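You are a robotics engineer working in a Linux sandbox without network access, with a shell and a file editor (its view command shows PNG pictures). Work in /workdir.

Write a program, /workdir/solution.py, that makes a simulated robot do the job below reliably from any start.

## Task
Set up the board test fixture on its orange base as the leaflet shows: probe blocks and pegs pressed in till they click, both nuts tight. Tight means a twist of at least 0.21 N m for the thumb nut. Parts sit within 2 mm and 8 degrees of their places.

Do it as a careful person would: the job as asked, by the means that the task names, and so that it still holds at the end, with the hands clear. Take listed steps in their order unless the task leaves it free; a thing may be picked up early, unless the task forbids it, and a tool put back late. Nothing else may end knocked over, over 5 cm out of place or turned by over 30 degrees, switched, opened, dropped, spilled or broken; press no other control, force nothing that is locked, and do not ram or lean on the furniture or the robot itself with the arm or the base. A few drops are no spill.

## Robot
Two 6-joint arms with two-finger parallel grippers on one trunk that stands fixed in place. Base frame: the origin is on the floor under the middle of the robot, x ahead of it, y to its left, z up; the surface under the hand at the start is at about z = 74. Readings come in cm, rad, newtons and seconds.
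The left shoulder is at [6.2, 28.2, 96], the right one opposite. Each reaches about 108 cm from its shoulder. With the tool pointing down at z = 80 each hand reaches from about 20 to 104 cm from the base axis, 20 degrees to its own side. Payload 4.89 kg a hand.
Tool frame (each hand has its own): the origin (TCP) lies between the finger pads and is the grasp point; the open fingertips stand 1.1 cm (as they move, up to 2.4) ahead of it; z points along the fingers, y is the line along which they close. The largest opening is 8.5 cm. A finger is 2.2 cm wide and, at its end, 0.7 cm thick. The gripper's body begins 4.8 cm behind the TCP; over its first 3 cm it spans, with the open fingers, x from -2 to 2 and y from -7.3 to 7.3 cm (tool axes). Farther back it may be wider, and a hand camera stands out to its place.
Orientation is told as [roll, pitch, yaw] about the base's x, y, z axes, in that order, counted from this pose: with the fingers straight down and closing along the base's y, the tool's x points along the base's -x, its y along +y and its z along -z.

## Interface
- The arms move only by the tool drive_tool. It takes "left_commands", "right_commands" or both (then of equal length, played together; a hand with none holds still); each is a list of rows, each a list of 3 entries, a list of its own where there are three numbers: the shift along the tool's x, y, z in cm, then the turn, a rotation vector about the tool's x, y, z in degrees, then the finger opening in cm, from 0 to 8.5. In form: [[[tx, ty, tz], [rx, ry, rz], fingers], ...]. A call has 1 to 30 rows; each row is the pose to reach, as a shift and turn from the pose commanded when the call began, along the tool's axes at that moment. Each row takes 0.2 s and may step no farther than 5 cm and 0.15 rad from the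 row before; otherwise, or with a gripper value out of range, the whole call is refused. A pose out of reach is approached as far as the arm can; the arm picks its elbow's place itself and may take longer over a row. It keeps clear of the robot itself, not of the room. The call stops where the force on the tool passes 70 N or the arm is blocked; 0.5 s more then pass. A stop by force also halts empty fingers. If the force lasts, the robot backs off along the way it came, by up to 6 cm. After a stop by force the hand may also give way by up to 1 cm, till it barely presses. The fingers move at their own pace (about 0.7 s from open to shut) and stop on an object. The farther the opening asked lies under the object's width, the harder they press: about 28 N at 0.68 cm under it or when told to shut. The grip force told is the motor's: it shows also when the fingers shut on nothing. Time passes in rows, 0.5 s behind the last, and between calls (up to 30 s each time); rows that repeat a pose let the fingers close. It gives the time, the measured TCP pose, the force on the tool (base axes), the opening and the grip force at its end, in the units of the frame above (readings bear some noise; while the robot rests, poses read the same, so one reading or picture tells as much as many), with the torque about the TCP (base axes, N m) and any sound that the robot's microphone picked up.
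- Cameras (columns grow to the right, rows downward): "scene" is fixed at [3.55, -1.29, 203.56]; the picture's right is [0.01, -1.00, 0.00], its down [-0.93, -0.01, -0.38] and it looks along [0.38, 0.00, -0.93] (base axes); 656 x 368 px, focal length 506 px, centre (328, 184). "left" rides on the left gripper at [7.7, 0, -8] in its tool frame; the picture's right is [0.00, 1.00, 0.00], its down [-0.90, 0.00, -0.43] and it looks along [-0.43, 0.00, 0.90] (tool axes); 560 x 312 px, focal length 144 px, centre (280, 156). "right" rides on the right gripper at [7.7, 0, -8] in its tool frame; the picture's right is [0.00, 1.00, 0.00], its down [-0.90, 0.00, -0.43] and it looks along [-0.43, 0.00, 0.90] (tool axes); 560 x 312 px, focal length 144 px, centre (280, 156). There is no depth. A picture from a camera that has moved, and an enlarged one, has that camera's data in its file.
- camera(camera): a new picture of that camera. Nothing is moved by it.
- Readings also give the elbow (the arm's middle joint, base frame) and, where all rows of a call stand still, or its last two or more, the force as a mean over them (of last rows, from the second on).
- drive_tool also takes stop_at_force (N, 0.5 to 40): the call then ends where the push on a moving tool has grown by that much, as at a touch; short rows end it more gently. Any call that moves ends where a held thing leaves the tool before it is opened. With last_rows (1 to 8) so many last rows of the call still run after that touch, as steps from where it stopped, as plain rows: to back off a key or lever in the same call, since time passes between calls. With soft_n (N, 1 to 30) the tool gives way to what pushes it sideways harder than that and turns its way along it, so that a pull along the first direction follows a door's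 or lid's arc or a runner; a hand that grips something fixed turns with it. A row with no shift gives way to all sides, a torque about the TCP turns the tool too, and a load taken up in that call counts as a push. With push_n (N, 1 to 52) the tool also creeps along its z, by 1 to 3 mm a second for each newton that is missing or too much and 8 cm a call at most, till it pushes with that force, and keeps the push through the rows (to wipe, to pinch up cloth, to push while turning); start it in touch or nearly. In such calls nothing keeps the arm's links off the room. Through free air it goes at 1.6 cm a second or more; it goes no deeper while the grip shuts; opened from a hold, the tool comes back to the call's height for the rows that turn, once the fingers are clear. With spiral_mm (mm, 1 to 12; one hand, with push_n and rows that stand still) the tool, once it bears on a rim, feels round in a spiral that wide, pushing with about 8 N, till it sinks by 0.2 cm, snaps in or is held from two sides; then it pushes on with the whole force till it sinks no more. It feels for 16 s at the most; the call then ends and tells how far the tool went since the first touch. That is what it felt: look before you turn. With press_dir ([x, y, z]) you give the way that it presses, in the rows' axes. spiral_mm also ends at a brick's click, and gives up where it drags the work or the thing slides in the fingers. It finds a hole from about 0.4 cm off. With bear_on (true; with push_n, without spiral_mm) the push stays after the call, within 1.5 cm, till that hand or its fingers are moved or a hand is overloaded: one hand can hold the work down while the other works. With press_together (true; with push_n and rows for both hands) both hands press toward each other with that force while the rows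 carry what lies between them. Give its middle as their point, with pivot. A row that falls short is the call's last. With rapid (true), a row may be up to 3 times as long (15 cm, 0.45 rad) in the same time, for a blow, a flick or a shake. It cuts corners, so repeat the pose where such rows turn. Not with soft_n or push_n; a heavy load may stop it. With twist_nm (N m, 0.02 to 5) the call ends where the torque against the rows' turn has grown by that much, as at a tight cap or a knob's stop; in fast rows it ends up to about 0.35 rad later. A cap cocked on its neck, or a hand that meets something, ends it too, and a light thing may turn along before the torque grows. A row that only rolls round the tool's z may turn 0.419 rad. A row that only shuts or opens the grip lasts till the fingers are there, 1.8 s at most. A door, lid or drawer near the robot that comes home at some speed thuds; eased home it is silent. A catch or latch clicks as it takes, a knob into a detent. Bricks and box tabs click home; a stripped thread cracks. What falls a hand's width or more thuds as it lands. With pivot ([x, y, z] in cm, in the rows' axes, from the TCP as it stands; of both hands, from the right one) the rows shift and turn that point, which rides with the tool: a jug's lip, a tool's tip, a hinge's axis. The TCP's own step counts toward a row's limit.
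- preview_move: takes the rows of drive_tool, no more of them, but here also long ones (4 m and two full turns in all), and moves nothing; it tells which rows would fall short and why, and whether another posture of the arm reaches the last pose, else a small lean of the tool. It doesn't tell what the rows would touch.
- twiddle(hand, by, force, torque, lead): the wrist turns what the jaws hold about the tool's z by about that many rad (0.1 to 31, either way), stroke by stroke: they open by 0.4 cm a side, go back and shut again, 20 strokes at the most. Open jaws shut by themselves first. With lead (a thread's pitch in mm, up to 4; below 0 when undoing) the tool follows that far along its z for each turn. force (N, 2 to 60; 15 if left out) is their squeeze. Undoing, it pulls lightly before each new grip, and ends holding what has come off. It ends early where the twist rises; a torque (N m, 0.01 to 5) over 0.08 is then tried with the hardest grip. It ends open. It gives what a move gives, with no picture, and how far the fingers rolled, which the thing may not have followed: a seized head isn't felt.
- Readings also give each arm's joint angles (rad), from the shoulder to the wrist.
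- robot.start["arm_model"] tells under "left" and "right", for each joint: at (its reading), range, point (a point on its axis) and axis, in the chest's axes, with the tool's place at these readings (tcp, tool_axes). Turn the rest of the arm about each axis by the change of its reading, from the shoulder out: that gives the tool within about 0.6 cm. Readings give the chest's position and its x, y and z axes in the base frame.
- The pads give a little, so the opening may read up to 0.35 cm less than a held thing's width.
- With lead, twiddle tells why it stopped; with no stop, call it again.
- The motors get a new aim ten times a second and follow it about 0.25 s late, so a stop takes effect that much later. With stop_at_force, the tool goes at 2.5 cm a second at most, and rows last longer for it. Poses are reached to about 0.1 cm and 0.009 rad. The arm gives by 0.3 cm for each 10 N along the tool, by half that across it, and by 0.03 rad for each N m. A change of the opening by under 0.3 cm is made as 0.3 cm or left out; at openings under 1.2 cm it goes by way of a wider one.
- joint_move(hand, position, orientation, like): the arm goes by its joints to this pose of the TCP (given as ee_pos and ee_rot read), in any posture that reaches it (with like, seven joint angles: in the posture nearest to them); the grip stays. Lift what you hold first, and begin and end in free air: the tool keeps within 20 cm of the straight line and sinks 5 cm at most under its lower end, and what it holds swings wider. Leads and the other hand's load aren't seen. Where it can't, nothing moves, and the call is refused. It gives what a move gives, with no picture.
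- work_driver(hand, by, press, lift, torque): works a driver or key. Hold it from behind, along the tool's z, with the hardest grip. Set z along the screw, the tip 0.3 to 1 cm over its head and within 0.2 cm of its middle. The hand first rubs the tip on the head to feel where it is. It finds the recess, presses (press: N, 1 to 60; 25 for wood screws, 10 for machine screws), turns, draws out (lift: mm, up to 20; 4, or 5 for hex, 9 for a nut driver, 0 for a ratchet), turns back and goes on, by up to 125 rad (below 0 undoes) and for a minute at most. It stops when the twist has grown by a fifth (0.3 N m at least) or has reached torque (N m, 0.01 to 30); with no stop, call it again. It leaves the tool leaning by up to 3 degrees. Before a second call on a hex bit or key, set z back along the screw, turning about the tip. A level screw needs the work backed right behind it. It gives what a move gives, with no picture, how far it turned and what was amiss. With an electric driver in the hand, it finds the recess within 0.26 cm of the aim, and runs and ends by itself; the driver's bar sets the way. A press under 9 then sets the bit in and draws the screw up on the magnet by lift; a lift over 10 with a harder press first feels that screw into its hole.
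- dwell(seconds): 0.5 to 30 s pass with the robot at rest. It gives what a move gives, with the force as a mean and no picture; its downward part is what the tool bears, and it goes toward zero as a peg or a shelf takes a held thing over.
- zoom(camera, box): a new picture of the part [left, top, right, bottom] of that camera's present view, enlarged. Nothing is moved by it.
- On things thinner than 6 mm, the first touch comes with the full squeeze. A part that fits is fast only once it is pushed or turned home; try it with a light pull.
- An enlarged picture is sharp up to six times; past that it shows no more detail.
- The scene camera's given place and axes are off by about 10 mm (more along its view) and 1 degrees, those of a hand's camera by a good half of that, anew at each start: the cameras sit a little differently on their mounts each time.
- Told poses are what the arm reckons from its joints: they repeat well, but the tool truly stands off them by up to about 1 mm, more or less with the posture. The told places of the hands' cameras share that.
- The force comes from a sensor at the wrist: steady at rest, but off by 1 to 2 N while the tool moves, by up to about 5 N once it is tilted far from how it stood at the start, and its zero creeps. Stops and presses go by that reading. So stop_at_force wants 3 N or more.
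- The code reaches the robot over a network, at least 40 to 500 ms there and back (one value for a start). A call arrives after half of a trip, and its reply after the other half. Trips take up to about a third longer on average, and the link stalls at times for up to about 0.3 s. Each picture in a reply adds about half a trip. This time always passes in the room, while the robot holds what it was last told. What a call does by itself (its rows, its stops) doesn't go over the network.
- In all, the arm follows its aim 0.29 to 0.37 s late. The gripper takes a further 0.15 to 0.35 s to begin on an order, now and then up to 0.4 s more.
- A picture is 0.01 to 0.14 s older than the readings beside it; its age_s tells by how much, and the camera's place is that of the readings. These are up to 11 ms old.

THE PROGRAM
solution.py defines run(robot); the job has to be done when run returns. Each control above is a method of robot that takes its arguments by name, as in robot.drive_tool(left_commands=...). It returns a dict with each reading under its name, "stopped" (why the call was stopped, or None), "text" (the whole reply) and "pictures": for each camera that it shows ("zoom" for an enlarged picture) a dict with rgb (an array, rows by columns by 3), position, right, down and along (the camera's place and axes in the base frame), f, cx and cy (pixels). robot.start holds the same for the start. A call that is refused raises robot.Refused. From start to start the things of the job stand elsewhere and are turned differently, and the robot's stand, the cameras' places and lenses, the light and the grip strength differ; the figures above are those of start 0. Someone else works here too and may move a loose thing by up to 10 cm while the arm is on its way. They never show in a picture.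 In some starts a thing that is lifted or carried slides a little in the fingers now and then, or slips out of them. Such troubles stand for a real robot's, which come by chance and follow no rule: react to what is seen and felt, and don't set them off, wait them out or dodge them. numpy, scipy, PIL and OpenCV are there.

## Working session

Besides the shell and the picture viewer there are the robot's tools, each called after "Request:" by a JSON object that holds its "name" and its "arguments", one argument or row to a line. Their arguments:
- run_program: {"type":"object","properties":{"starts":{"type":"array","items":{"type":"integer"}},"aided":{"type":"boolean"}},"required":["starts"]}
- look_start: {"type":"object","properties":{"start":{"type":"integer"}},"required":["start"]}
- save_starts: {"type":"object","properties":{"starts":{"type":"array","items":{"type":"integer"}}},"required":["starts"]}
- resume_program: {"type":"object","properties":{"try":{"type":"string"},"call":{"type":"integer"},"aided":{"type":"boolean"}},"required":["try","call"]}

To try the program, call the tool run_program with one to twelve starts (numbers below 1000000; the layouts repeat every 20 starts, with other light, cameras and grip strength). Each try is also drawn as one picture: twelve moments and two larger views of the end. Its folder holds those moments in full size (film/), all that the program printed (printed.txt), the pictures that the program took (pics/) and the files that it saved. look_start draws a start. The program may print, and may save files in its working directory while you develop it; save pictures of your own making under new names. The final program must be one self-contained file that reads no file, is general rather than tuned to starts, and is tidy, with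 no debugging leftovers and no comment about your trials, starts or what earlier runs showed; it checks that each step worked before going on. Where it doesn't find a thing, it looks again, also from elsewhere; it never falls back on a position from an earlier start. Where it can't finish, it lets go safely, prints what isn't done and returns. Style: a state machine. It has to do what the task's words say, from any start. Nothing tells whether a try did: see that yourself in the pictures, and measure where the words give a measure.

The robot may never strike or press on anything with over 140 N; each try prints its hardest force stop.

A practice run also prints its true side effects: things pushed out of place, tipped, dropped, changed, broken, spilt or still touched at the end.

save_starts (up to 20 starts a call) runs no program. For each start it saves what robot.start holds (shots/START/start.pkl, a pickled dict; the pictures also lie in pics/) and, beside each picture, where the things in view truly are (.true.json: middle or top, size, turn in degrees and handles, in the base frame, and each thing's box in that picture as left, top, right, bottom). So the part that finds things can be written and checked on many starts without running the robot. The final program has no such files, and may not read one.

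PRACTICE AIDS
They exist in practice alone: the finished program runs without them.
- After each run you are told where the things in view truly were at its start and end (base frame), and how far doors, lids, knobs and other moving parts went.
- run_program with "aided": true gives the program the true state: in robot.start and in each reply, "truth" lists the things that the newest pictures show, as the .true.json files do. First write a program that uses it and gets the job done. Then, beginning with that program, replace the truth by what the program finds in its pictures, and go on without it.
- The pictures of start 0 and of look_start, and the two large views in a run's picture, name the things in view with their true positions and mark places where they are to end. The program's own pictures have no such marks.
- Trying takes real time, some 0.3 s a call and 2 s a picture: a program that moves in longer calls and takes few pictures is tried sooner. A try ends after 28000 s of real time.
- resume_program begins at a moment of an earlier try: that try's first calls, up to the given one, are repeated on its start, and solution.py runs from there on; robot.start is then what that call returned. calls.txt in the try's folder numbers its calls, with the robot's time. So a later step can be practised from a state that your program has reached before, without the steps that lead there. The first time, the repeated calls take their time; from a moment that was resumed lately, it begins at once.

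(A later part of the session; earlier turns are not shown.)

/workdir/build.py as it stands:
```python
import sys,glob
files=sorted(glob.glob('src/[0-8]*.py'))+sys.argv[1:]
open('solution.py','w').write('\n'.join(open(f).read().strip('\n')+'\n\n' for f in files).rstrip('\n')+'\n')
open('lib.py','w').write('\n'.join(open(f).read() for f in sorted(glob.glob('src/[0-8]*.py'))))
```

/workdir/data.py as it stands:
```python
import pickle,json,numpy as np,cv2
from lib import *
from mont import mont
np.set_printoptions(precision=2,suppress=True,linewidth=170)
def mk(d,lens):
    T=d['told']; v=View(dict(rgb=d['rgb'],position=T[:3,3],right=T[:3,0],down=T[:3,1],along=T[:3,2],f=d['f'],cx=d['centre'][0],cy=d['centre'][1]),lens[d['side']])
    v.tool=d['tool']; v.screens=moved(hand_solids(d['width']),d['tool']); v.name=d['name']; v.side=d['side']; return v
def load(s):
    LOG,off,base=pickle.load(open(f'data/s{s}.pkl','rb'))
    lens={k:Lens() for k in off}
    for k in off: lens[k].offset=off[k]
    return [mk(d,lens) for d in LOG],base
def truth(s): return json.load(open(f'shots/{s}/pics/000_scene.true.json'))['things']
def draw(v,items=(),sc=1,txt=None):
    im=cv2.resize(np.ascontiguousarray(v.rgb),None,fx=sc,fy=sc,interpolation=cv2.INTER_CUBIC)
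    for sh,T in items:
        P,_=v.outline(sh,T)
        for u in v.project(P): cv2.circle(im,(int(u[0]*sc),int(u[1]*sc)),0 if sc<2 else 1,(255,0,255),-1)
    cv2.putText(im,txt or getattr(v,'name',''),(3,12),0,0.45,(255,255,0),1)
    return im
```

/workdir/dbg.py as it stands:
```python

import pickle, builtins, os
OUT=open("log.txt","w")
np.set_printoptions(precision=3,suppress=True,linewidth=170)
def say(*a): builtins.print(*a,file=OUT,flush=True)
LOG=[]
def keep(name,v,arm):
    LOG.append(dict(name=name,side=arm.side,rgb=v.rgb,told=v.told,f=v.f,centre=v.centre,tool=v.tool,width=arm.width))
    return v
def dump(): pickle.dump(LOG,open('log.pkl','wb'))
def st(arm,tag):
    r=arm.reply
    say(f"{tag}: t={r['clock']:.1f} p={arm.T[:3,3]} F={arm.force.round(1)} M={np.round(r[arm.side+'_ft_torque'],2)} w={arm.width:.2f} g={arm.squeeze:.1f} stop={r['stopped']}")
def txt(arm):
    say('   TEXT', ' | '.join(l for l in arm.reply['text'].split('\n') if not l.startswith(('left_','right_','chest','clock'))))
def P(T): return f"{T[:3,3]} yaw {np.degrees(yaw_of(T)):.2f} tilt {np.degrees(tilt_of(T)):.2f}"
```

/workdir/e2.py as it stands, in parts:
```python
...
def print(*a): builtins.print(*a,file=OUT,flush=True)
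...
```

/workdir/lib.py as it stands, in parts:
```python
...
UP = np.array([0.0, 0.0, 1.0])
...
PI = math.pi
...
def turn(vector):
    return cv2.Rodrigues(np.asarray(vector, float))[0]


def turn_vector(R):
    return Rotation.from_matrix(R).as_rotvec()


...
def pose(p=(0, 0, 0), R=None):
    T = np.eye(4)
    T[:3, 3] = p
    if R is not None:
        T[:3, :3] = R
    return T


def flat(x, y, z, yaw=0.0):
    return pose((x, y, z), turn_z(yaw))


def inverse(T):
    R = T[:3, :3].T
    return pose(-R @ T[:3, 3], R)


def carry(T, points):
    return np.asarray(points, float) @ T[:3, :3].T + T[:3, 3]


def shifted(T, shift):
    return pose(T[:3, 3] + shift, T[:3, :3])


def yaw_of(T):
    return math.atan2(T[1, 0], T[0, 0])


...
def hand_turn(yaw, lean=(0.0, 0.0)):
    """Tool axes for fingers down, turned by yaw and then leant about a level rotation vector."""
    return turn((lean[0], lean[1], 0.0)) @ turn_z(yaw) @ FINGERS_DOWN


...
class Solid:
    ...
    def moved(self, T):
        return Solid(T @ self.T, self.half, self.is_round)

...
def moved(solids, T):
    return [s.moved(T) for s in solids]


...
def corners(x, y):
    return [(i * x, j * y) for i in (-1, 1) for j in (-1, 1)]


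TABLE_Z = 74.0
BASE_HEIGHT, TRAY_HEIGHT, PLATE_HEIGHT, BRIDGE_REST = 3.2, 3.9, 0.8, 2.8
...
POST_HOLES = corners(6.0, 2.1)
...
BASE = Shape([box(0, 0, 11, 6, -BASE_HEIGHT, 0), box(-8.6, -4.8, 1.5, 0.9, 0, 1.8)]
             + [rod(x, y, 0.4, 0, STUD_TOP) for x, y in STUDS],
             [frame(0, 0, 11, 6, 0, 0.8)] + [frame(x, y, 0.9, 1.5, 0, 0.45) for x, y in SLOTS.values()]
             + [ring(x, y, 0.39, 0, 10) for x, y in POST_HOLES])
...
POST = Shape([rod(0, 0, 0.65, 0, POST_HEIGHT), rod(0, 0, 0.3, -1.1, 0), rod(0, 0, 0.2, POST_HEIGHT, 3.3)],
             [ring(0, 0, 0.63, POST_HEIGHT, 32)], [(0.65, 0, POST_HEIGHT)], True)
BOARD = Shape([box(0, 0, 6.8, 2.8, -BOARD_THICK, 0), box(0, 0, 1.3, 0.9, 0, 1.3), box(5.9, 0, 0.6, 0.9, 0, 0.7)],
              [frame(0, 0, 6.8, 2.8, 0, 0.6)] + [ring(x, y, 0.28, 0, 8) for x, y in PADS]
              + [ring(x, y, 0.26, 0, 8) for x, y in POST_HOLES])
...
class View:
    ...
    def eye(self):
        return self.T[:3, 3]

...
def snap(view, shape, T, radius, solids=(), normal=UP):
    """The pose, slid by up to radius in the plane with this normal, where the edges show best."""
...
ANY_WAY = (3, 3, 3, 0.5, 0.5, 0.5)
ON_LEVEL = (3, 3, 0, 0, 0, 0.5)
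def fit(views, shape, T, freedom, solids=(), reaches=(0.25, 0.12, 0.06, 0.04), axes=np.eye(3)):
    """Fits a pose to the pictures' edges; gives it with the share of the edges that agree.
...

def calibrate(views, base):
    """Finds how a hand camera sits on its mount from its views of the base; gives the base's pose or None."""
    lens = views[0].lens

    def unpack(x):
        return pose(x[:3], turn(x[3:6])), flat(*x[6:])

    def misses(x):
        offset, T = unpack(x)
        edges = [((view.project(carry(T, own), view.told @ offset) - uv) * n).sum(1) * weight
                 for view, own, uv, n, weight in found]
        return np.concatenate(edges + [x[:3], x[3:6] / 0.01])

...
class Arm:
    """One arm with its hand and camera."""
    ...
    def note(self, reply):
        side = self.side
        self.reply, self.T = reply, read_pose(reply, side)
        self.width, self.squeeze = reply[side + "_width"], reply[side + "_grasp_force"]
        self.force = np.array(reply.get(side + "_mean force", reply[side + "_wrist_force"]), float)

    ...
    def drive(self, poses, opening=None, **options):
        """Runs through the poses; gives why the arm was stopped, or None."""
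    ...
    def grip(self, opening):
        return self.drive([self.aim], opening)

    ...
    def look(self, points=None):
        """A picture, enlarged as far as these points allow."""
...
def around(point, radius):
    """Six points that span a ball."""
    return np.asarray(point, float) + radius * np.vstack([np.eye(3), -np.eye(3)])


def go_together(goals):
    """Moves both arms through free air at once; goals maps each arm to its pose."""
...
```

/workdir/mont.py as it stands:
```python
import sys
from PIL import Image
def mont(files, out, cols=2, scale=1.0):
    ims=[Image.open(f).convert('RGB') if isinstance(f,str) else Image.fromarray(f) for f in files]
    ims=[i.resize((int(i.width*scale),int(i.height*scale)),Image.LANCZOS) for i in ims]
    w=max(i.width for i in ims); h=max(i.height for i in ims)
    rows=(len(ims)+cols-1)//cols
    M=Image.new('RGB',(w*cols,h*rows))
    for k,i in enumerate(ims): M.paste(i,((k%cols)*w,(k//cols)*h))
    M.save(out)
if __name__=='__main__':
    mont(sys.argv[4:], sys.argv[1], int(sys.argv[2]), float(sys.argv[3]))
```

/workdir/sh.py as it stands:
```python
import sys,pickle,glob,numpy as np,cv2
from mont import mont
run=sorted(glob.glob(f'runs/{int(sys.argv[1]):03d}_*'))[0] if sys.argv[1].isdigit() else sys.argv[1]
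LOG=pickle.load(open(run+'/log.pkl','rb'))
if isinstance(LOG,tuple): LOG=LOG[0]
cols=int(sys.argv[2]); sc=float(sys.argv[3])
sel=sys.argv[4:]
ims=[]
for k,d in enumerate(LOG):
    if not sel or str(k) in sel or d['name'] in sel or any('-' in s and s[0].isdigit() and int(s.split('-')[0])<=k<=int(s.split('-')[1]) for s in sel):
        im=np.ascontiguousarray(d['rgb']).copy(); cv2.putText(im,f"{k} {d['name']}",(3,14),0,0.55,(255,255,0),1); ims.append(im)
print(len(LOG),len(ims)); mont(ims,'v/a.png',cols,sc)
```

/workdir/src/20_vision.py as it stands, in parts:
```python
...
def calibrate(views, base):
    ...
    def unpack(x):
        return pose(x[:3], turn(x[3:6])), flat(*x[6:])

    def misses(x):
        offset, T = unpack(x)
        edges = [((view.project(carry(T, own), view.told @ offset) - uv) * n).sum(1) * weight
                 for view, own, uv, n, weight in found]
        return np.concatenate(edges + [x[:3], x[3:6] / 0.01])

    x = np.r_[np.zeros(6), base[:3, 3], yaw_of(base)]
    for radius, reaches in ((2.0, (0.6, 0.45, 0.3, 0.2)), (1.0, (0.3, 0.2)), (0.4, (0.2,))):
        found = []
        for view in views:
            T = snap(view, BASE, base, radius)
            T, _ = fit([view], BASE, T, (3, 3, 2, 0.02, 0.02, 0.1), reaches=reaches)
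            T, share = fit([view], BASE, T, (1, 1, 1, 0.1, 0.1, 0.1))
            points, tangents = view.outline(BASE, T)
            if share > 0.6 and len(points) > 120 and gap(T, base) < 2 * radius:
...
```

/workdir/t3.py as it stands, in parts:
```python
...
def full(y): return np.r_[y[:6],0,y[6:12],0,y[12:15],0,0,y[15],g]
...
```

```bash
cd /workdir && cat >> dbg.py <<'EOF'
def boot(robot,s=0):
    L,R=Arm(robot,'left') if 'arm_model' in robot.start else None,None
def arms(robot,s=0):
    s0=pickle.load(open(f'/workdir/shots/{s}/start.pkl','rb'))
    class Fake: pass
    out=[]
    _,off,base=pickle.load(open(f'/workdir/data/s{s}.pkl','rb'))
    for side in ('left','right'):
        f=Fake(); f.start=s0; a=Arm(f,side); a.robot=robot; a.lens.offset=off[side]; out.append(a)
    r=robot.dwell(seconds=0.5)
    for a in out: a.note(r); a.aim=a.T; a.opening=min(a.width,8.5) if a.squeeze<3 else 0
    return out[0],out[1],base
def run(robot):
    try: go(robot)
    finally: dump()
def heard(a):
    return [l for l in a.reply['text'].split('\n') if not l.startswith(('left','right','chest','clock'))]
def st(arm,tag):
    r=arm.reply
    say(f"{tag}: t={r['clock']:.1f} p={arm.T[:3,3].round(2)} F={arm.force.round(1)} M={np.round(r[arm.side+'_ft_torque'],2)} w={arm.width:.2f} g={arm.squeeze:.1f}", r['stopped'] or '', heard(arm) or '')
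def basepts(base): return carry(base,[(x,y,0) for x,y in corners(11.5,6.5)])
EOF
cat > x2.py <<'EOF'
def go(robot):
    L,R,base=arms(robot)
    down=hand_turn(0)
    a=L
    for k,(x,hole) in enumerate(zip((53.8,58.4,63.0,67.6),POST_HOLES)):
        p=flat(x,20.5,77.9,-PI/2)
        G=pose((0,0,3.2),hand_turn(0))
        T=p@G
        a.go(shifted(T,(0,0,14)),shifted(T,(0,0,4.5)),opening=3.0)
        v=keep('hover',a.look(around(p[:3,3]+[0,0,1.5],2.5)),a)
        b2,sh=fit([v],POST,snap(v,POST,p,0.5),(3,3,0,0,0,0)); say('post fit',P(b2),sh)
        T=b2@G
        a.go(shifted(T,(0,0,2)),T); st(a,'at')
        a.grip(0); st(a,'grip')
        held=inverse(a.T)@b2; held[1,3]=0
        a.go(shifted(T,(0,0,2)),speed=0.2); st(a,'lift')
        a.go(shifted(T,(0,0,14)))
        sl=base@flat(*hole,0)
        T=sl@G
        a.go(shifted(T,(0,0,14)),shifted(T,(0,0,4.5)))
        v=keep('base',a.look(basepts(base)),a)
        bs,sh=fit([v],BASE,base,ON_LEVEL,moved(POST.solids,a.T@held)); say('  base',P(bs),sh)
        sl=bs@flat(*hole,0)
        T=shifted(T,sl[:3,3]-(T@held)[:3,3]); T=shifted(T,(0.08*k,0,0))
        a.go(shifted(T,(0,0,1.6)))
        v=keep('pre',a.look(around(sl[:3,3]+[0,0,1.5],3.0)),a)
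        say('  aim',T[:3,3])
        for h in (0.8,0.4,0,-0.3,-0.5):
            a.drive([shifted(T,(0,0,h))]*3); st(a,f'  h{h}')
        a.drive([shifted(a.T,(0,0,0.05))]*2)
        a.grip(2.4); st(a,'open')
        a.go(shifted(T,(0,0,4.5)))
        keep('after',a.look(around(sl[:3,3]+[0,0,1.5],3.0)),a)
        a.go(shifted(T,(0,0,14)))
    a=R
    board=pickle.load(open('/workdir/data/board0.pkl','rb'))
    G=pose((0,0,2.75),hand_turn(PI))
    T=board@G
    go_together({L:pose((50,36,103),down),R:shifted(T,(0,0,14))})
    a.go(T@pose((0,0,-5)),opening=3.6)
    v=keep('hover',a.look(carry(board,[(x,y,0) for x,y in corners(7,3)])),a)
    b2,sh=fit([v],BOARD,board,ANY_WAY); say('board',P(board),'->',P(b2),sh)
    T=b2@G
    a.go(T@pose((0,0,-2)),T); st(a,'at')
    a.grip(0); st(a,'grip')
    held=inverse(a.T)@b2
    v=keep('grip',a.look(carry(board,[(x,y,0) for x,y in corners(7,3)])),a)
    a.go(shifted(T,(0,0,3)),speed=0.2); st(a,'lift')
    a.go(shifted(T,(0,0,14)))
    v=keep('lifted',a.look(carry(a.T@held,[(x,y,0) for x,y in corners(7,3)])),a)
    b3,sh=fit([v],BOARD,a.T@held,ANY_WAY); say('held',P(held),'->',P(inverse(a.T)@b3),sh)
    say(held,inverse(a.T)@b3)
    held=inverse(a.T)@b3
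    T=base@pose((0,0,2.6))@inverse(held)
    a.go(shifted(a.T,(0,0,4)),shifted(T,(0,0,12)),shifted(T,(0,0,4)))
    v=keep('base',a.look(basepts(base)),a)
    bs,sh=fit([v],BASE,base,ON_LEVEL,moved(BOARD.solids,a.T@held)); say('  base',P(bs),sh)
    b3,sh=fit([v],BOARD,a.T@held,ANY_WAY); say('held',P(held),'->',P(inverse(a.T)@b3),sh)
    T=bs@pose((0,0,2.6))@inverse(held)
    say('aim',T[:3,3])
    a.go(shifted(T,(0,0,1.3)))
    keep('pre',a.look(carry(a.T@held,[(x,y,0) for x,y in corners(7,3)])),a)
    for h in (0.9,0.7,0.5,0.3,0.1,-0.1,-0.3):
        a.drive([shifted(T,(0,0,h))]*3); st(a,f'  h{h}')
    a.drive([shifted(a.T,(0,0,0.05))]*2)
    a.grip(3.0); st(a,'open')
    a.go(shifted(T,(0,0,4.5)))
    keep('after',a.look(carry(a.T@held,[(x,y,0) for x,y in corners(7,3)])),a)
    a.go(shifted(T,(0,0,14)))
EOF
python build.py dbg.py x2.py
```

```text
(no output)
```

Request:
{"name": "resume_program", "arguments": {
  "try": "008_start0",
  "call": 109
}}

```text
start 0: the program crashed; ended at 215 s after 68 calls; force stops 0; side effects: none; picture: runs/009_start0/film.png
truly, at the start (base frame, cm): fixture base middle [63.7, -2.0, 79.6], turned -90.0 degrees; support post middle [53.8, 20.5, 79.0], turned -90.0 degrees; support post middle [58.4, 20.5, 79.0], turned -90.0 degrees; support post middle [63.0, 20.5, 79.0], turned -90.0 degrees; support post middle [67.6, 20.5, 79.0], turned -90.0 degrees; main board middle [69.5, -24.6, 76.4], turned 158.0 degrees; pressure bridge middle [44.9, -2.3, 76.3], turned -87.0 degrees; spacer sleeve middle [77.4, -6.2, 76.6], turned -59.0 degrees; spacer sleeve middle [43.4, -24.1, 76.6], turned 101.0 degrees; blue probe block middle [53.8, 16.0, 78.7], turned -90.0 degrees; red probe block middle [58.4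, 16.0, 78.7], turned -90.0 degrees; green probe block middle [63.0, 16.0, 78.7], turned -90.0 degrees; yellow probe block middle [67.6, 16.0, 78.7], turned -90.0 degrees; pressure peg middle [53.5, 9.5, 74.6], turned 61.0 degrees; pressure peg middle [47.1, 16.4, 74.6], turned 114.0 degrees; pressure peg middle [75.2, 20.0, 74.6], turned -150.0 degrees
truly, at the end (base frame, cm): fixture base middle [63.7, -2.0, 79.6], turned -90.0 degrees; support post middle [61.6, 4.0, 78.2], turned -90.0 degrees; support post middle [69.3, 4.6, 77.8], turned 45.0 degrees; support post middle [61.6, -8.0, 78.2], turned -90.0 degrees; support post middle [66.4, -17.8, 74.7], turned -19.0 degrees; main board middle [69.5, -24.6, 76.4], turned 159.0 degrees; pressure bridge middle [44.9, -2.3, 76.3], turned -87.0 degrees; spacer sleeve middle [77.4, -6.2, 76.6], turned -59.0 degrees; spacer sleeve middle [43.4, -24.1, 76.6], turned 101.0 degrees; blue probe block middle [64.5, -3.1, 77.9], turned -89.0 degrees; red probe block middle [64.5, 1.3, 77.9], turned -90.0 degrees; green probe block middle [62.9, -5.3, 77.9], turned -89.0 degrees; yellow probe block middle [62.9, -0.9, 77.9], turned -90.0 degrees; pressure peg middle [53.5, 9.5, 74.6], turned 61.0 degrees; pressure peg middle [47.1, 16.4, 74.6], turned 114.0 degrees; pressure peg middle [75.2, 20.0, 74.6], turned -150.0 degrees
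Traceback (most recent call last):
  File "solution.py", line 758, in run
    try: go(robot)
         ~~^^^^^^^
  File "solution.py", line 787, in go
    a.go(shifted(T,(0,0,14)),shifted(T,(0,0,4.5)))
    ~~~~^^^^^^^^^^^^^^^^^^^^^^^^^^^^^^^^^^^^^^^^^^
  File "solution.py", line 670, in go
    raise Trouble(f"the {self.side} arm was stopped: {stopped}")
<run_path>.Trouble: the left arm was stopped: stopped in row 10 (left hand): the held thing left the tool; the commanded pose is now the measured one
```

```bash
cd /workdir && cut -c1-200 runs/009_start0/log.txt; python sh.py 9 4 0.7
```

```text
post fit [53.834 20.48  77.9  ] yaw -90.00 tilt 0.00 0.9245283018867925
at: t=134.3 p=[53.83 20.5  81.18] F=[-0.1 -0.2 -0.2] M=[ 0.03 -0.02  0.03] w=3.00 g=0.0  
grip: t=135.9 p=[53.82 20.5  81.17] F=[-0.3 -0.1  0.1] M=[ 0.05 -0.05  0.02] w=1.27 g=27.1  
lift: t=137.3 p=[53.81 20.52 83.2 ] F=[-0.2 -0.3 -0.3] M=[ 0.04 -0.01 -0.01] w=1.27 g=28.1  
  base [63.712 -1.909 77.353] yaw -89.87 tilt 0.00 0.8255813953488372
  aim [61.598  4.119 80.623]
  h0.8: t=143.7 p=[61.62  4.11 81.45] F=[-0.1 -0.7  0.4] M=[0.03 0.01 0.02] w=1.27 g=27.4  
  h0.4: t=145.1 p=[61.61  4.05 81.09] F=[-0.2 -4.1  2.1] M=[-0.16 -0.03  0.01] w=1.27 g=27.3  
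  h0: t=146.5 p=[61.6   4.06 80.73] F=[-0.1 -3.4  1.1] M=[-0.1  -0.02  0.01] w=1.27 g=27.7  
  h-0.3: t=147.9 p=[61.58  4.07 80.39] F=[-0.1 -3.7  1.2] M=[-0.02 -0.04  0.01] w=1.27 g=27.5  
  h-0.5: t=149.3 p=[61.58  4.06 80.39] F=[-0.7 -3.3  4.5] M=[-0.02  0.01  0.01] w=1.27 g=27.5  
open: t=151.9 p=[61.58  4.17 80.39] F=[-0.  -1.3  0. ] M=[ 0.   -0.04  0.02] w=2.37 g=0.0  
post fit [58.422 20.427 77.9  ] yaw -90.00 tilt 0.00 0.9433962264150944
at: t=158.5 p=[58.41 20.46 81.16] F=[ 0.  -0.1  0.5] M=[-0.01 -0.02  0.02] w=2.96 g=0.0  
grip: t=160.3 p=[58.41 20.47 81.15] F=[-0.  -0.2  0.4] M=[0.   0.01 0.02] w=1.27 g=28.1  
lift: t=161.7 p=[58.39 20.46 83.14] F=[-0.7  0.1 -0.6] M=[-0.02 -0.1  -0.02] w=1.27 g=27.9  
  base [63.704 -1.876 77.353] yaw -89.91 tilt 0.00 0.7763157894736842
  aim [65.875  4.17  80.603]
  h0.8: t=168.1 p=[65.92  4.27 81.54] F=[-0.4 -0.1  3.1] M=[0.04 0.   0.01] w=1.27 g=27.6  
  h0.4: t=169.5 p=[65.94  4.26 81.53] F=[-2.5  0.9 10.9] M=[0.09 0.11 0.02] w=1.27 g=27.7  
  h0: t=170.9 p=[65.94  4.15 81.47] F=[-1.5 -0.6 16.3] M=[0.03 0.09 0.03] w=1.27 g=27.6  
  h-0.3: t=172.3 p=[65.93  4.07 81.21] F=[-1.7 -2.  17.2] M=[-0.09 -0.06  0.  ] w=1.27 g=27.7  
  h-0.5: t=173.7 p=[65.93  4.04 80.98] F=[-1.6 -2.8 17. ] M=[-0.08  0.01  0.02] w=1.27 g=28.1  
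open: t=176.3 p=[65.95  4.13 81.06] F=[ 0.  -0.2  0.4] M=[-0.02  0.04  0.02] w=2.37 g=0.1  
post fit [63.031 20.463 77.9  ] yaw -90.00 tilt 0.00 0.9056603773584906
at: t=182.6 p=[63.04 20.52 81.14] F=[-0.4 -0.4  0.2] M=[ 0.04 -0.06  0.01] w=2.96 g=0.1  
grip: t=184.2 p=[63.03 20.52 81.14] F=[-0.5 -0.3  0.2] M=[-0.01 -0.06  0.02] w=1.27 g=28.0  
lift: t=185.7 p=[63.01 20.51 83.17] F=[-0.1 -0.1 -0.6] M=[ 0.    0.   -0.01] w=1.27 g=27.8  
  base [63.725 -1.928 77.353] yaw -90.01 tilt 0.00 0.6353591160220995
  aim [61.785 -7.865 80.593]
  h0.8: t=192.7 p=[61.78 -7.85 81.45] F=[-1.5  0.1  3.1] M=[-0.04  0.11  0.02] w=1.27 g=28.1  
  h0.4: t=194.1 p=[61.68 -7.93 80.95] F=[-3.9 -1.8  5.1] M=[-0.05  0.06  0.01] w=1.27 g=27.9  
  h0: t=195.5 p=[61.69 -7.94 80.6 ] F=[-5.8 -2.1  2.6] M=[-0.01  0.12  0.01] w=1.27 g=28.0  
  h-0.3: t=196.9 p=[61.69 -7.95 80.36] F=[-3.6 -2.1  2. ] M=[-0.08  0.05  0.01] w=1.27 g=27.9  
  h-0.5: t=198.3 p=[61.71 -7.96 80.34] F=[-6.9 -1.   6.8] M=[0.02 0.14 0.02] w=1.27 g=28.1  
open: t=200.9 p=[61.8  -7.95 80.33] F=[-1.5 -0.4  0.5] M=[ 0.   -0.06 -0.01] w=2.37 g=0.1  
post fit [67.62  20.501 77.9  ] yaw -90.00 tilt 0.00 0.8867924528301887
at: t=207.9 p=[67.63 20.57 81.24] F=[-0.4  0.1  0.7] M=[-0.03 -0.04  0.  ] w=2.96 g=0.0  
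grip: t=209.3 p=[67.63 20.57 81.22] F=[-0.3  0.1  0.7] M=[-0.03 -0.04  0.  ] w=1.27 g=27.7  
lift: t=210.8 p=[67.58 20.58 83.14] F=[-0.5 -0.4 -0.6] M=[ 0.05 -0.07  0.  ] w=1.27 g=27.9  
13 13
```

View /workdir/v/a.png

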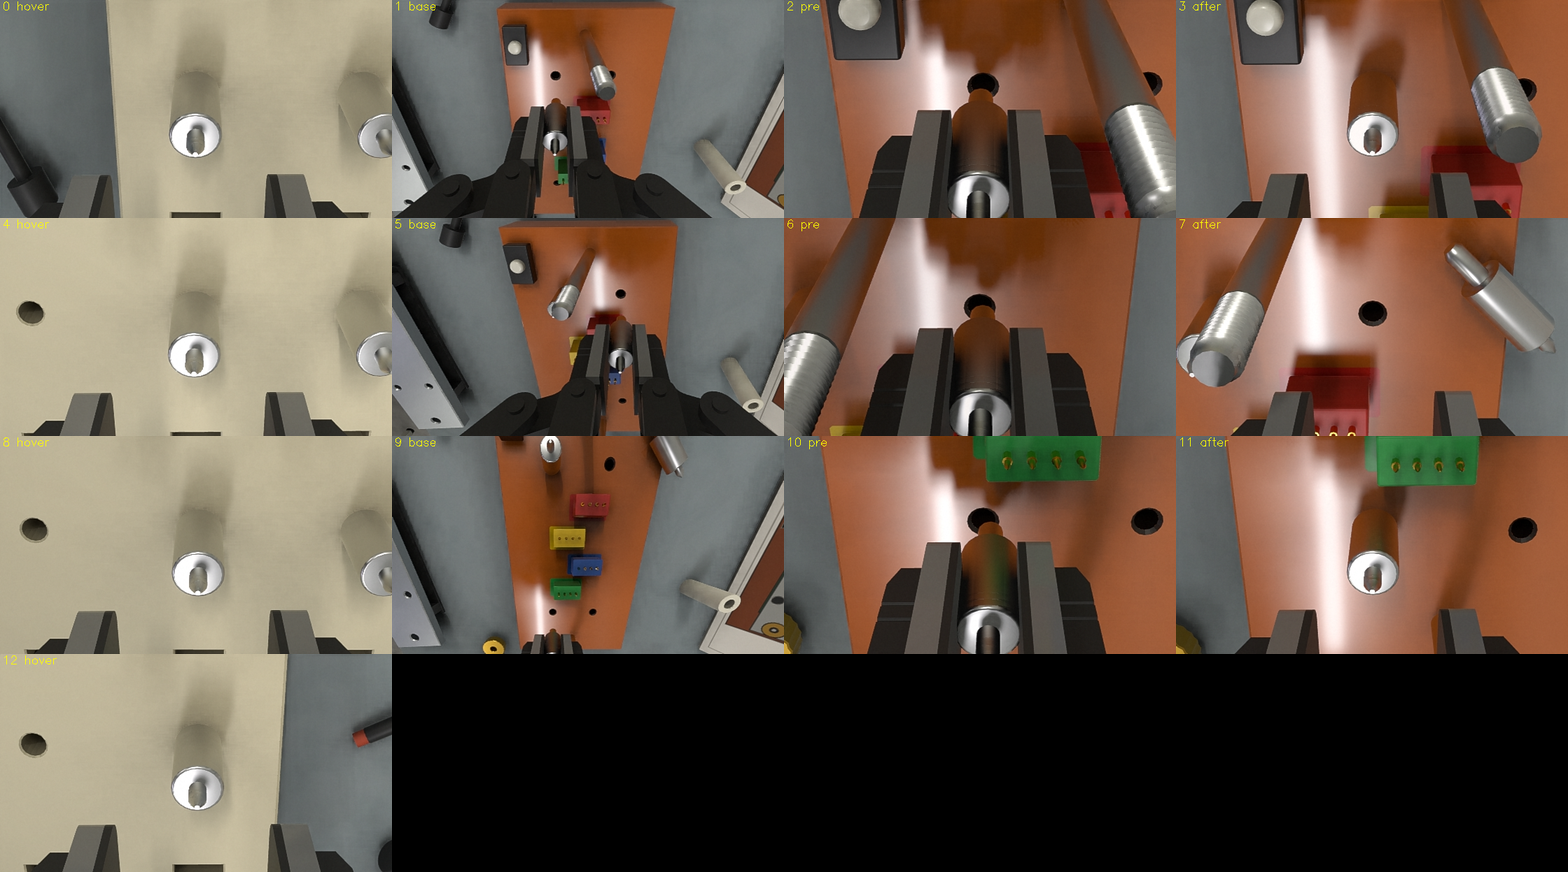

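```bash
cd /workdir && cat > t12.py <<'EOF'
from data import *
import lib, re
src=open('lib.py').read()
def variant(w):
    ns={}
    exec(src.replace("[x[:3], x[3:6] / 0.01])",f"[x[:3], x[3:6] / 0.01, np.full(100,(x[8]-77.2)*{w})])"),ns)
    return ns['calibrate']
for w in (0,3,30):
    V,b=load(0); vs=[v for v in V if v.side=='left' and v.name in('cal','survey')]
    lens=vs[0].lens; lens.offset=np.eye(4)
    b2=variant(w)(vs,b)
    print(w,b2[:3,3],lens.offset[:3,3],turn_vector(lens.offset[:3,:3])*57.3)
    for r in ('008','009'):
        out=[]
        for d in pickle.load(open(f'runs/{r}_start0/log.pkl','rb')):
            if d['name']=='base':
                v=mk(d,{'left':lens}); T,sh=fit([v],BASE,b2,ON_LEVEL); T2,sh=fit([v],BASE,b2,(3,3,3,0,0,.5)); out.append(np.r_[T[:2,3],T2[:3,3]])
        print(np.array(out))
EOF
python t12.py
```

```text
0 [63.74 -1.98 77.26] [ 0.22 -0.18  0.67] [-0.58  0.02  0.19]
[[63.75 -1.96 63.75 -1.96 77.28]
 [63.72 -1.97 63.72 -1.95 77.29]
 [63.75 -1.96 63.75 -1.96 77.26]
 [63.75 -1.92 63.75 -1.92 77.25]]
[[63.74 -1.94 63.72 -1.93 77.3 ]
 [63.72 -1.9  63.71 -1.89 77.29]
 [63.74 -1.93 63.74 -1.94 77.18]]
3 [63.74 -1.98 77.25] [ 0.22 -0.18  0.67] [-0.58  0.02  0.19]
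[[63.75 -1.96 63.75 -1.96 77.28]
 [63.72 -1.97 63.72 -1.95 77.29]
 [63.75 -1.96 63.75 -1.96 77.25]
 [63.75 -1.92 63.75 -1.92 77.25]]
[[63.74 -1.94 63.72 -1.93 77.29]
 [63.72 -1.9  63.71 -1.89 77.29]
 [63.74 -1.93 63.74 -1.94 77.18]]
30 [63.73 -1.98 77.2 ] [ 0.22 -0.2   0.71] [-0.58  0.03  0.2 ]
[[63.74 -1.96 63.74 -1.96 77.23]
 [63.72 -1.98 63.72 -1.95 77.25]
 [63.75 -1.96 63.75 -1.96 77.21]
 [63.75 -1.91 63.75 -1.91 77.2 ]]
[[63.73 -1.94 63.72 -1.93 77.25]
 [63.72 -1.9  63.71 -1.89 77.24]
 [63.73 -1.93 63.74 -1.94 77.14]]
```

```bash
cd /workdir && python - <<'EOF'
s=open('src/20_vision.py').read()
s=s.replace("return pose(x[:3], turn(x[3:6])), flat(*x[6:])","return pose(x[:3], turn(x[3:6])), flat(x[6], x[7], TABLE_Z + BASE_HEIGHT, x[8])")
s=s.replace("x = np.r_[np.zeros(6), base[:3, 3], yaw_of(base)]","x = np.r_[np.zeros(6), base[:2, 3], yaw_of(base)]")
open('src/20_vision.py','w').write(s)
EOF
python build.py; cat t9.py; python t9.py $(seq 0 19) 2>&1 | cut -c1-200 | tail -22
```

```text
from data import *
import sys,time
for s in map(int,sys.argv[1:]):
    V,b=load(s); t=truth(s)[0]; t0=time.time(); out=[]; off={}
    for h in('left','right'):
        W=[v for v in V if v.side==h and v.name in('cal','survey')]
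        W[0].lens.offset=np.eye(4)
        B=calibrate(W,flat(b[0,3]+0.7,b[1,3]-0.6,77.2,yaw_of(b)+0.02)); off[h]=W[0].lens.offset
        out+=[None] if B is None else [np.r_[B[:3,3]-[*t['centre'][:2],77.2],np.degrees(wrap(yaw_of(B)-rad(t['yaw'])))]]
    print(s,*out,'%.1fs'%(time.time()-t0))
    L=pickle.load(open(f'data/s{s}.pkl','rb')); pickle.dump((L[0],off,B),open(f'data/s{s}.pkl','wb'))
0 [0.03 0.02 0.   0.07] [0.05 0.01 0.   0.04] 2.3s
1 [ 0.05 -0.12  0.   -0.02] [-0.06 -0.13  0.   -0.07] 2.1s
2 [-0.12  0.02  0.    0.4 ] [-0.15  0.07  0.    0.44] 2.0s
3 [-0.08 -0.13  0.   -0.15] [-0.08 -0.08  0.    0.05] 2.0s
4 [0.   0.02 0.   0.03] [ 0.08 -0.03  0.   -0.02] 2.0s
5 [-0.05 -0.05  0.    0.41] [-0.1  -0.    0.    0.45] 2.2s
6 [-0.02 -0.19  0.    0.02] [-0.05  0.06  0.    0.11] 2.1s
7 [-0.04 -0.07  0.    0.13] [-0.14  0.05  0.    0.08] 2.0s
8 [0.04 0.01 0.   0.37] [-0.   -0.1   0.    0.33] 1.9s
9 [0.02 0.01 0.   0.05] [0.07 0.09 0.   0.02] 2.0s
10 [-0.06 -0.01  0.    0.27] [-0.11  0.05  0.    0.3 ] 2.1s
11 [-0.02 -0.03  0.    0.06] [-0.03  0.03  0.    0.09] 2.0s
12 [-0.05 -0.03  0.   -0.46] [-0.11 -0.03  0.   -0.43] 2.1s
13 [-0.01  0.    0.   -0.17] [ 0.04  0.08  0.   -0.18] 2.0s
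14 [0.02 0.01 0.   0.04] [-0.   -0.11  0.    0.06] 2.1s
15 [-0.04 -0.03  0.   -0.28] [-0.07  0.03  0.   -0.27] 2.0s
16 [-0.01 -0.02  0.    0.06] [-0.1   0.03  0.    0.08] 2.0s
17 [0.03 0.11 0.   0.6 ] [-0.11 -0.1   0.    0.39] 2.0s
18 [-0.03 -0.05  0.    0.02] [ 0.01 -0.06  0.    0.03] 2.1s
19 [0.03 0.03 0.   0.1 ] [ 0.05 -0.05  0.    0.18] 2.0s
```

```bash
cd /workdir && cat >> dbg.py <<'EOF'
def down_to(a,T,h0,h1,force=4,step=0.15):
    n=max(1,math.ceil((h0-h1)/step))
    return a.drive([shifted(T,(0,0,h)) for h in np.linspace(h0,h1,n+1)[1:]],stop_at_force=force)
def press_dir(a): return (a.aim[:3,:3].T@-UP).tolist()
EOF
cat > x2.py <<'EOF'
def go(robot):
    L,R,base=arms(robot)
    down=hand_turn(0)
    a=L
    for k,(x,hole) in enumerate(zip((53.8,58.4,63.0,67.6),POST_HOLES)):
        p=flat(x,20.5,77.9,-PI/2)
        G=pose((0,0,3.2),hand_turn(0))
        T=p@G
        a.go(shifted(T,(0,0,10)),shifted(T,(0,0,4.5)),opening=3.0)
        v=keep('hover',a.look(around(p[:3,3]+[0,0,1.5],2.5)),a)
        b2,sh=fit([v],POST,snap(v,POST,p,0.5),(3,3,0,0,0,0)); say('post fit',P(b2),sh)
        T=b2@G
        a.go(shifted(T,(0,0,2)),T); st(a,'at')
        a.grip(0); st(a,'grip')
        held=inverse(a.T)@b2; held[1,3]=0
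        a.go(shifted(T,(0,0,2)),speed=0.2); st(a,'lift')
        keep('lifted',a.look(around((a.T@held)[:3,3]+[0,0,1],2.5)),a)
        a.go(shifted(T,(0,0,10)))
        sl=base@flat(*hole,0)
        T=sl@G
        a.go(shifted(T,(0,0,10)),shifted(T,(0,0,4.5)))
        keep('carried',a.look(around((a.T@held)[:3,3]+[0,0,1],2.5)),a)
        v=keep('base',a.look(basepts(base)),a)
        bs,sh=fit([v],BASE,base,ON_LEVEL,moved(POST.solids,a.T@held)); say('  base',P(bs),sh)
        sl=bs@flat(*hole,0)
        T=shifted(T,sl[:3,3]-(T@held)[:3,3]); T=shifted(T,(0.12*k,0,0))
        a.go(shifted(T,(0,0,1.6))); st(a,' pre')
        say('  aim',T[:3,3])
        s=down_to(a,T,1.6,0.3); st(a,' down')
        if s:
            a.drive([a.aim]*2,push_n=8,spiral_mm=4); st(a,' spiral')
        else:
            s=down_to(a,T,0.3,-0.6); st(a,' down')
        a.drive([shifted(a.T,(0,0,0.0))]*2)
        a.grip(2.4); st(a,'open')
        a.go(shifted(a.aim,(0,0,4.5)))
        keep('after',a.look(around(sl[:3,3]+[0,0,1.5],3.0)),a)
        a.go(shifted(T,(0,0,10)))
    a=R
    board=pickle.load(open('/workdir/data/board0.pkl','rb'))
    G=pose((0,0,2.75),hand_turn(PI))
    T=board@G
    go_together({L:pose((50,36,103),down),R:shifted(T,(0,0,14))})
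    a.go(T@pose((0,0,-5)),opening=3.6)
    v=keep('hover',a.look(carry(board,[(x,y,0) for x,y in corners(7,3)])),a)
    b2,sh=fit([v],BOARD,board,ANY_WAY); say('board',P(board),'->',P(b2),sh)
    T=b2@G
    a.go(T@pose((0,0,-2)),T); st(a,'at')
    a.grip(0); st(a,'grip')
    held=inverse(a.T)@b2
    v=keep('grip',a.look(carry(board,[(x,y,0) for x,y in corners(7,3)])),a)
    a.go(shifted(T,(0,0,3)),speed=0.2); st(a,'lift')
    a.go(shifted(T,(0,0,12)))
    v=keep('lifted',a.look(carry(a.T@held,[(x,y,0) for x,y in corners(7,3)])),a)
    b3,sh=fit([v],BOARD,a.T@held,ANY_WAY); say('held',P(held),'->',P(inverse(a.T)@b3),sh)
    say(held,inverse(a.T)@b3)
    held=inverse(a.T)@b3
    T=base@pose((0,0,2.6))@inverse(held)
    a.go(shifted(T,(0,0,8.5)),shifted(T,(0,0,4)))
    v=keep('base',a.look(basepts(base)),a)
    bs,sh=fit([v],BASE,base,ON_LEVEL,moved(BOARD.solids,a.T@held)); say('  base',P(bs),sh)
    b3,sh=fit([v],BOARD,a.T@held,ANY_WAY); say('held',P(held),'->',P(inverse(a.T)@b3),sh)
    T=bs@pose((0,0,2.6))@inverse(held)
    say('aim',T[:3,3])
    a.go(shifted(T,(0,0,1.3)))
    keep('pre',a.look(carry(a.T@held,[(x,y,0) for x,y in corners(7,3)])),a)
    for h in (0.9,0.7,0.5,0.3,0.1,-0.1,-0.3):
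        a.drive([shifted(T,(0,0,h))]*3); st(a,f'  h{h}')
    a.drive([shifted(a.T,(0,0,0.05))]*2)
    a.grip(3.0); st(a,'open')
    a.go(shifted(T,(0,0,4.5)))
    keep('after',a.look(carry(base,[(x,y,2.6) for x,y in corners(7,3)])),a)
    a.go(shifted(T,(0,0,14)))
EOF
python build.py dbg.py x2.py
```

```text
(no output)
```

Request:
{"name": "resume_program", "arguments": {
  "try": "008_start0",
  "call": 109
}}

```text
start 0: the program ran to its end; ended at 262 s after 98 calls; force stops 0; side effects: none; picture: runs/010_start0/film.png
truly, at the start (base frame, cm): fixture base middle [63.7, -2.0, 79.6], turned -90.0 degrees; support post middle [53.8, 20.5, 79.0], turned -90.0 degrees; support post middle [58.4, 20.5, 79.0], turned -90.0 degrees; support post middle [63.0, 20.5, 79.0], turned -90.0 degrees; support post middle [67.6, 20.5, 79.0], turned -90.0 degrees; main board middle [69.5, -24.6, 76.4], turned 158.0 degrees; pressure bridge middle [44.9, -2.3, 76.3], turned -87.0 degrees; spacer sleeve middle [77.4, -6.2, 76.6], turned -59.0 degrees; spacer sleeve middle [43.4, -24.1, 76.6], turned 101.0 degrees; blue probe block middle [53.8, 16.0, 78.7], turned -90.0 degrees; red probe block middle [58.4, 16.0, 78.7], turned -90.0 degrees; green probe block middle [63.0, 16.0, 78.7], turned -90.0 degrees; yellow probe block middle [67.6, 16.0, 78.7], turned -90.0 degrees; pressure peg middle [53.5, 9.5, 74.6], turned 61.0 degrees; pressure peg middle [47.1, 16.4, 74.6], turned 114.0 degrees; pressure peg middle [75.2, 20.0, 74.6], turned -150.0 degrees
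truly, at the end (base frame, cm): fixture base middle [63.7, -2.0, 79.6], turned -90.0 degrees; support post middle [61.6, 4.0, 78.2], turned -91.0 degrees; support post middle [65.8, 4.0, 78.2], turned -90.0 degrees; support post middle [61.6, -8.0, 78.2], turned -90.0 degrees; support post middle [65.8, -8.0, 78.2], turned -90.0 degrees; main board middle [63.8, -2.1, 80.3], turned -90.0 degrees; pressure bridge middle [44.9, -2.3, 76.3], turned -87.0 degrees; spacer sleeve middle [77.4, -6.2, 76.6], turned -59.0 degrees; spacer sleeve middle [43.4, -24.1, 76.6], turned 101.0 degrees; blue probe block middle [64.5, -3.1, 77.9], turned -89.0 degrees; red probe block middle [64.5, 1.3, 77.9], turned -90.0 degrees; green probe block middle [62.9, -5.3, 77.9], turned -89.0 degrees; yellow probe block middle [62.9, -0.9, 77.9], turned -90.0 degrees; pressure peg middle [53.5, 9.5, 74.6], turned 61.0 degrees; pressure peg middle [47.1, 16.4, 74.6], turned 114.0 degrees; pressure peg middle [75.2, 20.0, 74.6], turned -150.0 degrees
```

```bash
cd /workdir && cut -c1-330 runs/010_start0/log.txt; python sh.py 10 5 0.55
```

```text
post fit [53.835 20.528 77.9  ] yaw -90.00 tilt 0.00 0.8679245283018868
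at: t=134.3 p=[53.82 20.52 81.18] F=[-0.2 -0.1  0. ] M=[ 0.   -0.03  0.02] w=3.00 g=0.1  
grip: t=135.9 p=[53.81 20.52 81.17] F=[-0.5 -0.2  0. ] M=[-0.01 -0.12  0.02] w=1.27 g=27.7  
lift: t=137.3 p=[53.78 20.54 83.2 ] F=[-0.3 -0.3 -0.2] M=[ 0.04 -0.03 -0.01] w=1.27 g=27.8  
  base [63.736 -1.952 77.2  ] yaw -90.01 tilt 0.00 0.7558139534883721
 pre: t=142.1 p=[61.61  4.13 82.06] F=[-0.4 -0.3  0.1] M=[ 0.05 -0.06  0.02] w=1.27 g=27.3  
  aim [61.638  4.05  80.47 ]
 down: t=144.4 p=[61.65  4.04 81.26] F=[-0.2 -1.1 -0.4] M=[0.   0.04 0.  ] w=1.27 g=27.9 stopped in row 9 (left hand): the force on the tool changed by as much as was asked; the commanded pose now lies on the row's line, as far along as the tool got ["stopped in row 9 (left hand): the force on the tool changed by as much as was 
 spiral: t=151.7 p=[61.52  3.92 80.36] F=[-0.9 -1.5  7. ] M=[-0.04 -0.04  0.01] w=1.27 g=27.6 stopped in row 2 (left hand): it sank and bears again, or is held from two sides; the commanded pose is now the measured one ['the left tool went since the first touch: [-0.11, -0.11, 0.0]', 'stopped in row 2 (left hand): it sank and be
open: t=154.3 p=[61.53  3.94 80.36] F=[-0.1  0.1  0.2] M=[-0.04 -0.06  0.01] w=2.37 g=0.1  
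post fit [58.412 20.533 77.9  ] yaw -90.00 tilt 0.00 0.7735849056603774
at: t=160.2 p=[58.43 20.57 81.07] F=[ 0.3 -0.3  0.5] M=[0.02 0.04 0.02] w=2.96 g=0.0  
grip: t=162.0 p=[58.42 20.57 81.06] F=[ 0.1 -0.3  0.7] M=[0.02 0.04 0.01] w=1.27 g=28.1  
lift: t=163.4 p=[58.45 20.57 83.07] F=[-0.4 -0.2 -0.1] M=[ 0.01 -0.06  0.01] w=1.27 g=27.5  
  base [63.737 -1.946 77.2  ] yaw -90.01 tilt 0.00 0.8717948717948718
 pre: t=168.2 p=[65.94  4.14 81.91] F=[0.1 0.3 0.1] M=[-0.06  0.01  0.  ] w=1.27 g=28.0  
  aim [65.958  4.097 80.36 ]
 down: t=170.4 p=[65.86  4.1  81.19] F=[-1.5 -0.4 -0.7] M=[0.   0.06 0.01] w=1.27 g=27.8 stopped in row 8 (left hand): the force on the tool changed by as much as was asked; the commanded pose now lies on the row's line, as far along as the tool got ["stopped in row 8 (left hand): the force on the tool changed by as much as was 
 spiral: t=178.1 p=[65.74  4.03 80.26] F=[-2.6 -0.2  6.4] M=[ 0.04 -0.04  0.  ] w=1.27 g=28.4 stopped in row 2 (left hand): it sank and bears again, or is held from two sides; the commanded pose is now the measured one ['the left tool went since the first touch: [-0.14, -0.04, 0.0]', 'stopped in row 2 (left hand): it sank and be
open: t=180.7 p=[65.74  4.04 80.26] F=[ 0.4 -0.1  0.6] M=[ 0.   -0.01  0.  ] w=2.37 g=0.0  
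post fit [63.034 20.534 77.9  ] yaw -90.00 tilt 0.00 0.8301886792452831
at: t=186.5 p=[63.03 20.48 81.06] F=[-0.2  0.   0.6] M=[-0.04 -0.03 -0.01] w=2.96 g=0.1  
grip: t=188.1 p=[63.01 20.48 81.05] F=[-0.4  0.   0.5] M=[-0.02 -0.04 -0.01] w=1.27 g=28.2  
lift: t=189.5 p=[63.01 20.49 83.14] F=[-0.3 -0.1 -0.3] M=[ 0.   -0.03  0.  ] w=1.27 g=27.7  
  base [63.715 -1.958 77.2  ] yaw -89.93 tilt 0.00 0.7666666666666667
 pre: t=194.9 p=[61.81 -8.02 81.94] F=[-0.3 -0.4 -0.1] M=[ 0.04 -0.03  0.01] w=1.27 g=27.7  
  aim [61.863 -8.008 80.35 ]
 down: t=197.0 p=[61.77 -8.04 81.35] F=[-1.1 -0.1  0.3] M=[-0.02  0.06  0.02] w=1.27 g=28.1 stopped in row 7 (left hand): the force on the tool changed by as much as was asked; the commanded pose now lies on the row's line, as far along as the tool got ["stopped in row 7 (left hand): the force on the tool changed by as much as w
 spiral: t=200.3 p=[61.64 -7.99 80.24] F=[-3.   0.3  5.4] M=[ 0.02 -0.12  0.01] w=1.27 g=27.9 stopped in row 2 (left hand): it sank and bears again, or is held from two sides; the commanded pose is now the measured one ['the left tool went since the first touch: [-0.16, 0.05, -1.1]', 'stopped in row 2 (left hand): it sank and be
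open: t=202.9 p=[61.64 -7.99 80.24] F=[-0.7 -0.4  0.5] M=[ 0.08 -0.14  0.01] w=2.37 g=0.1  
post fit [67.602 20.521 77.9  ] yaw -90.00 tilt 0.00 0.7735849056603774
at: t=209.3 p=[67.63 20.52 81.15] F=[0.1 0.1 0.6] M=[-0.04  0.02  0.03] w=2.96 g=0.1  
grip: t=210.8 p=[67.63 20.52 81.1 ] F=[ 0.2 -0.2  0.3] M=[0.02 0.   0.03] w=1.27 g=27.9  
lift: t=212.2 p=[67.61 20.51 83.1 ] F=[-0.2  0.  -0.1] M=[-0.01 -0.02  0.  ] w=1.27 g=27.4  
  base [63.718 -1.958 77.2  ] yaw -89.96 tilt 0.00 0.6850828729281768
 pre: t=217.5 p=[66.19 -7.94 82.01] F=[-0.1  0.1 -0.4] M=[-0.04 -0.02  0.  ] w=1.27 g=27.9  
  aim [66.182 -7.957 80.4  ]
 down: t=219.6 p=[66.2  -7.97 81.49] F=[ 0.2 -0.1  0.7] M=[-0.02  0.   -0.01] w=1.27 g=27.8 stopped in row 7 (left hand): the force on the tool changed by as much as was asked; the commanded pose now lies on the row's line, as far along as the tool got ["stopped in row 7 (left hand): the force on the tool changed by as much as w
 spiral: t=225.0 p=[65.81 -7.95 80.3 ] F=[-0.7  0.2  6.5] M=[-0.05 -0.01  0.02] w=1.27 g=28.2 stopped in row 2 (left hand): it sank and bears again, or is held from two sides; the commanded pose is now the measured one ['the left tool went since the first touch: [-0.39, 0.01, -1.2]', 'stopped in row 2 (left hand): it sank and be
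open: t=227.7 p=[65.81 -7.95 80.3 ] F=[0.2 0.2 0.4] M=[-0.06  0.05  0.  ] w=2.37 g=0.1  
board [ 69.427 -24.68   76.055] yaw 158.33 tilt 14.13 -> [ 69.405 -24.602  75.935] yaw 158.37 tilt 14.33 0.984251968503937
at: t=236.9 p=[ 69.99 -24.34  78.57] F=[-0.1  0.2  0.1] M=[-0.01 -0.02  0.04] w=3.56 g=0.0  
grip: t=238.5 p=[ 69.98 -24.32  78.58] F=[-0.2  0.   0.2] M=[ 0.   -0.04  0.05] w=1.79 g=27.5  
lift: t=240.3 p=[ 69.95 -24.32  81.54] F=[ 0.4 -0.1 -0.2] M=[0.01 0.04 0.01] w=1.79 g=27.6  
held [-0.052  0.009  2.721] yaw 0.16 tilt 179.83 -> [-0.113  0.038  2.7  ] yaw 0.19 tilt 179.64 0.9642857142857143
[[ 1.     0.003  0.002 -0.052]
 [ 0.003 -1.    -0.002  0.009]
 [ 0.002  0.002 -1.     2.721]
 [ 0.     0.     0.     1.   ]] [[ 1.     0.003  0.006 -0.113]
 [ 0.003 -1.     0.001  0.038]
 [ 0.006 -0.001 -1.     2.7  ]
 [ 0.     0.     0.     1.   ]]
  base [63.754 -1.993 77.2  ] yaw -90.02 tilt 0.00 0.9230769230769231
held [-0.113  0.038  2.7  ] yaw 0.19 tilt 179.64 -> [-0.011 -0.024  2.745] yaw 0.02 tilt 179.04 0.9847328244274809
aim [63.795 -2.089 82.501]
  h0.9: t=248.7 p=[63.76 -2.03 83.38] F=[ 0.1 -0.2  0.8] M=[ 0.07 -0.02  0.02] w=1.79 g=27.2  
  h0.7: t=250.1 p=[63.77 -2.08 83.21] F=[-0.  -0.1  0.8] M=[ 0.07 -0.01  0.03] w=1.79 g=27.7  
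  h0.5: t=251.5 p=[63.74 -2.1  83.  ] F=[-0.1  0.4  0.7] M=[-0.04  0.01  0.02] w=1.79 g=27.9  
  h0.3: t=252.9 p=[63.76 -2.09 82.77] F=[-0.   0.2  0.6] M=[ 0.05 -0.01  0.02] w=1.79 g=28.2  
  h0.1: t=254.3 p=[63.75 -2.08 82.63] F=[-0.   0.2  1.8] M=[ 0.   -0.05  0.02] w=1.79 g=28.3  
  h-0.1: t=255.7 p=[63.75 -2.07 82.63] F=[-1.  -0.3  5.3] M=[ 0.03 -0.05  0.  ] w=1.79 g=27.4  
  h-0.3: t=257.1 p=[63.75 -2.07 82.62] F=[-2.5 -1.   9.4] M=[-0.03 -0.07 -0.01] w=1.79 g=27.5  
open: t=259.7 p=[63.74 -2.07 82.62] F=[ 0. -0.  1.] M=[0.01 0.01 0.02] w=3.00 g=0.1  
26 26
```

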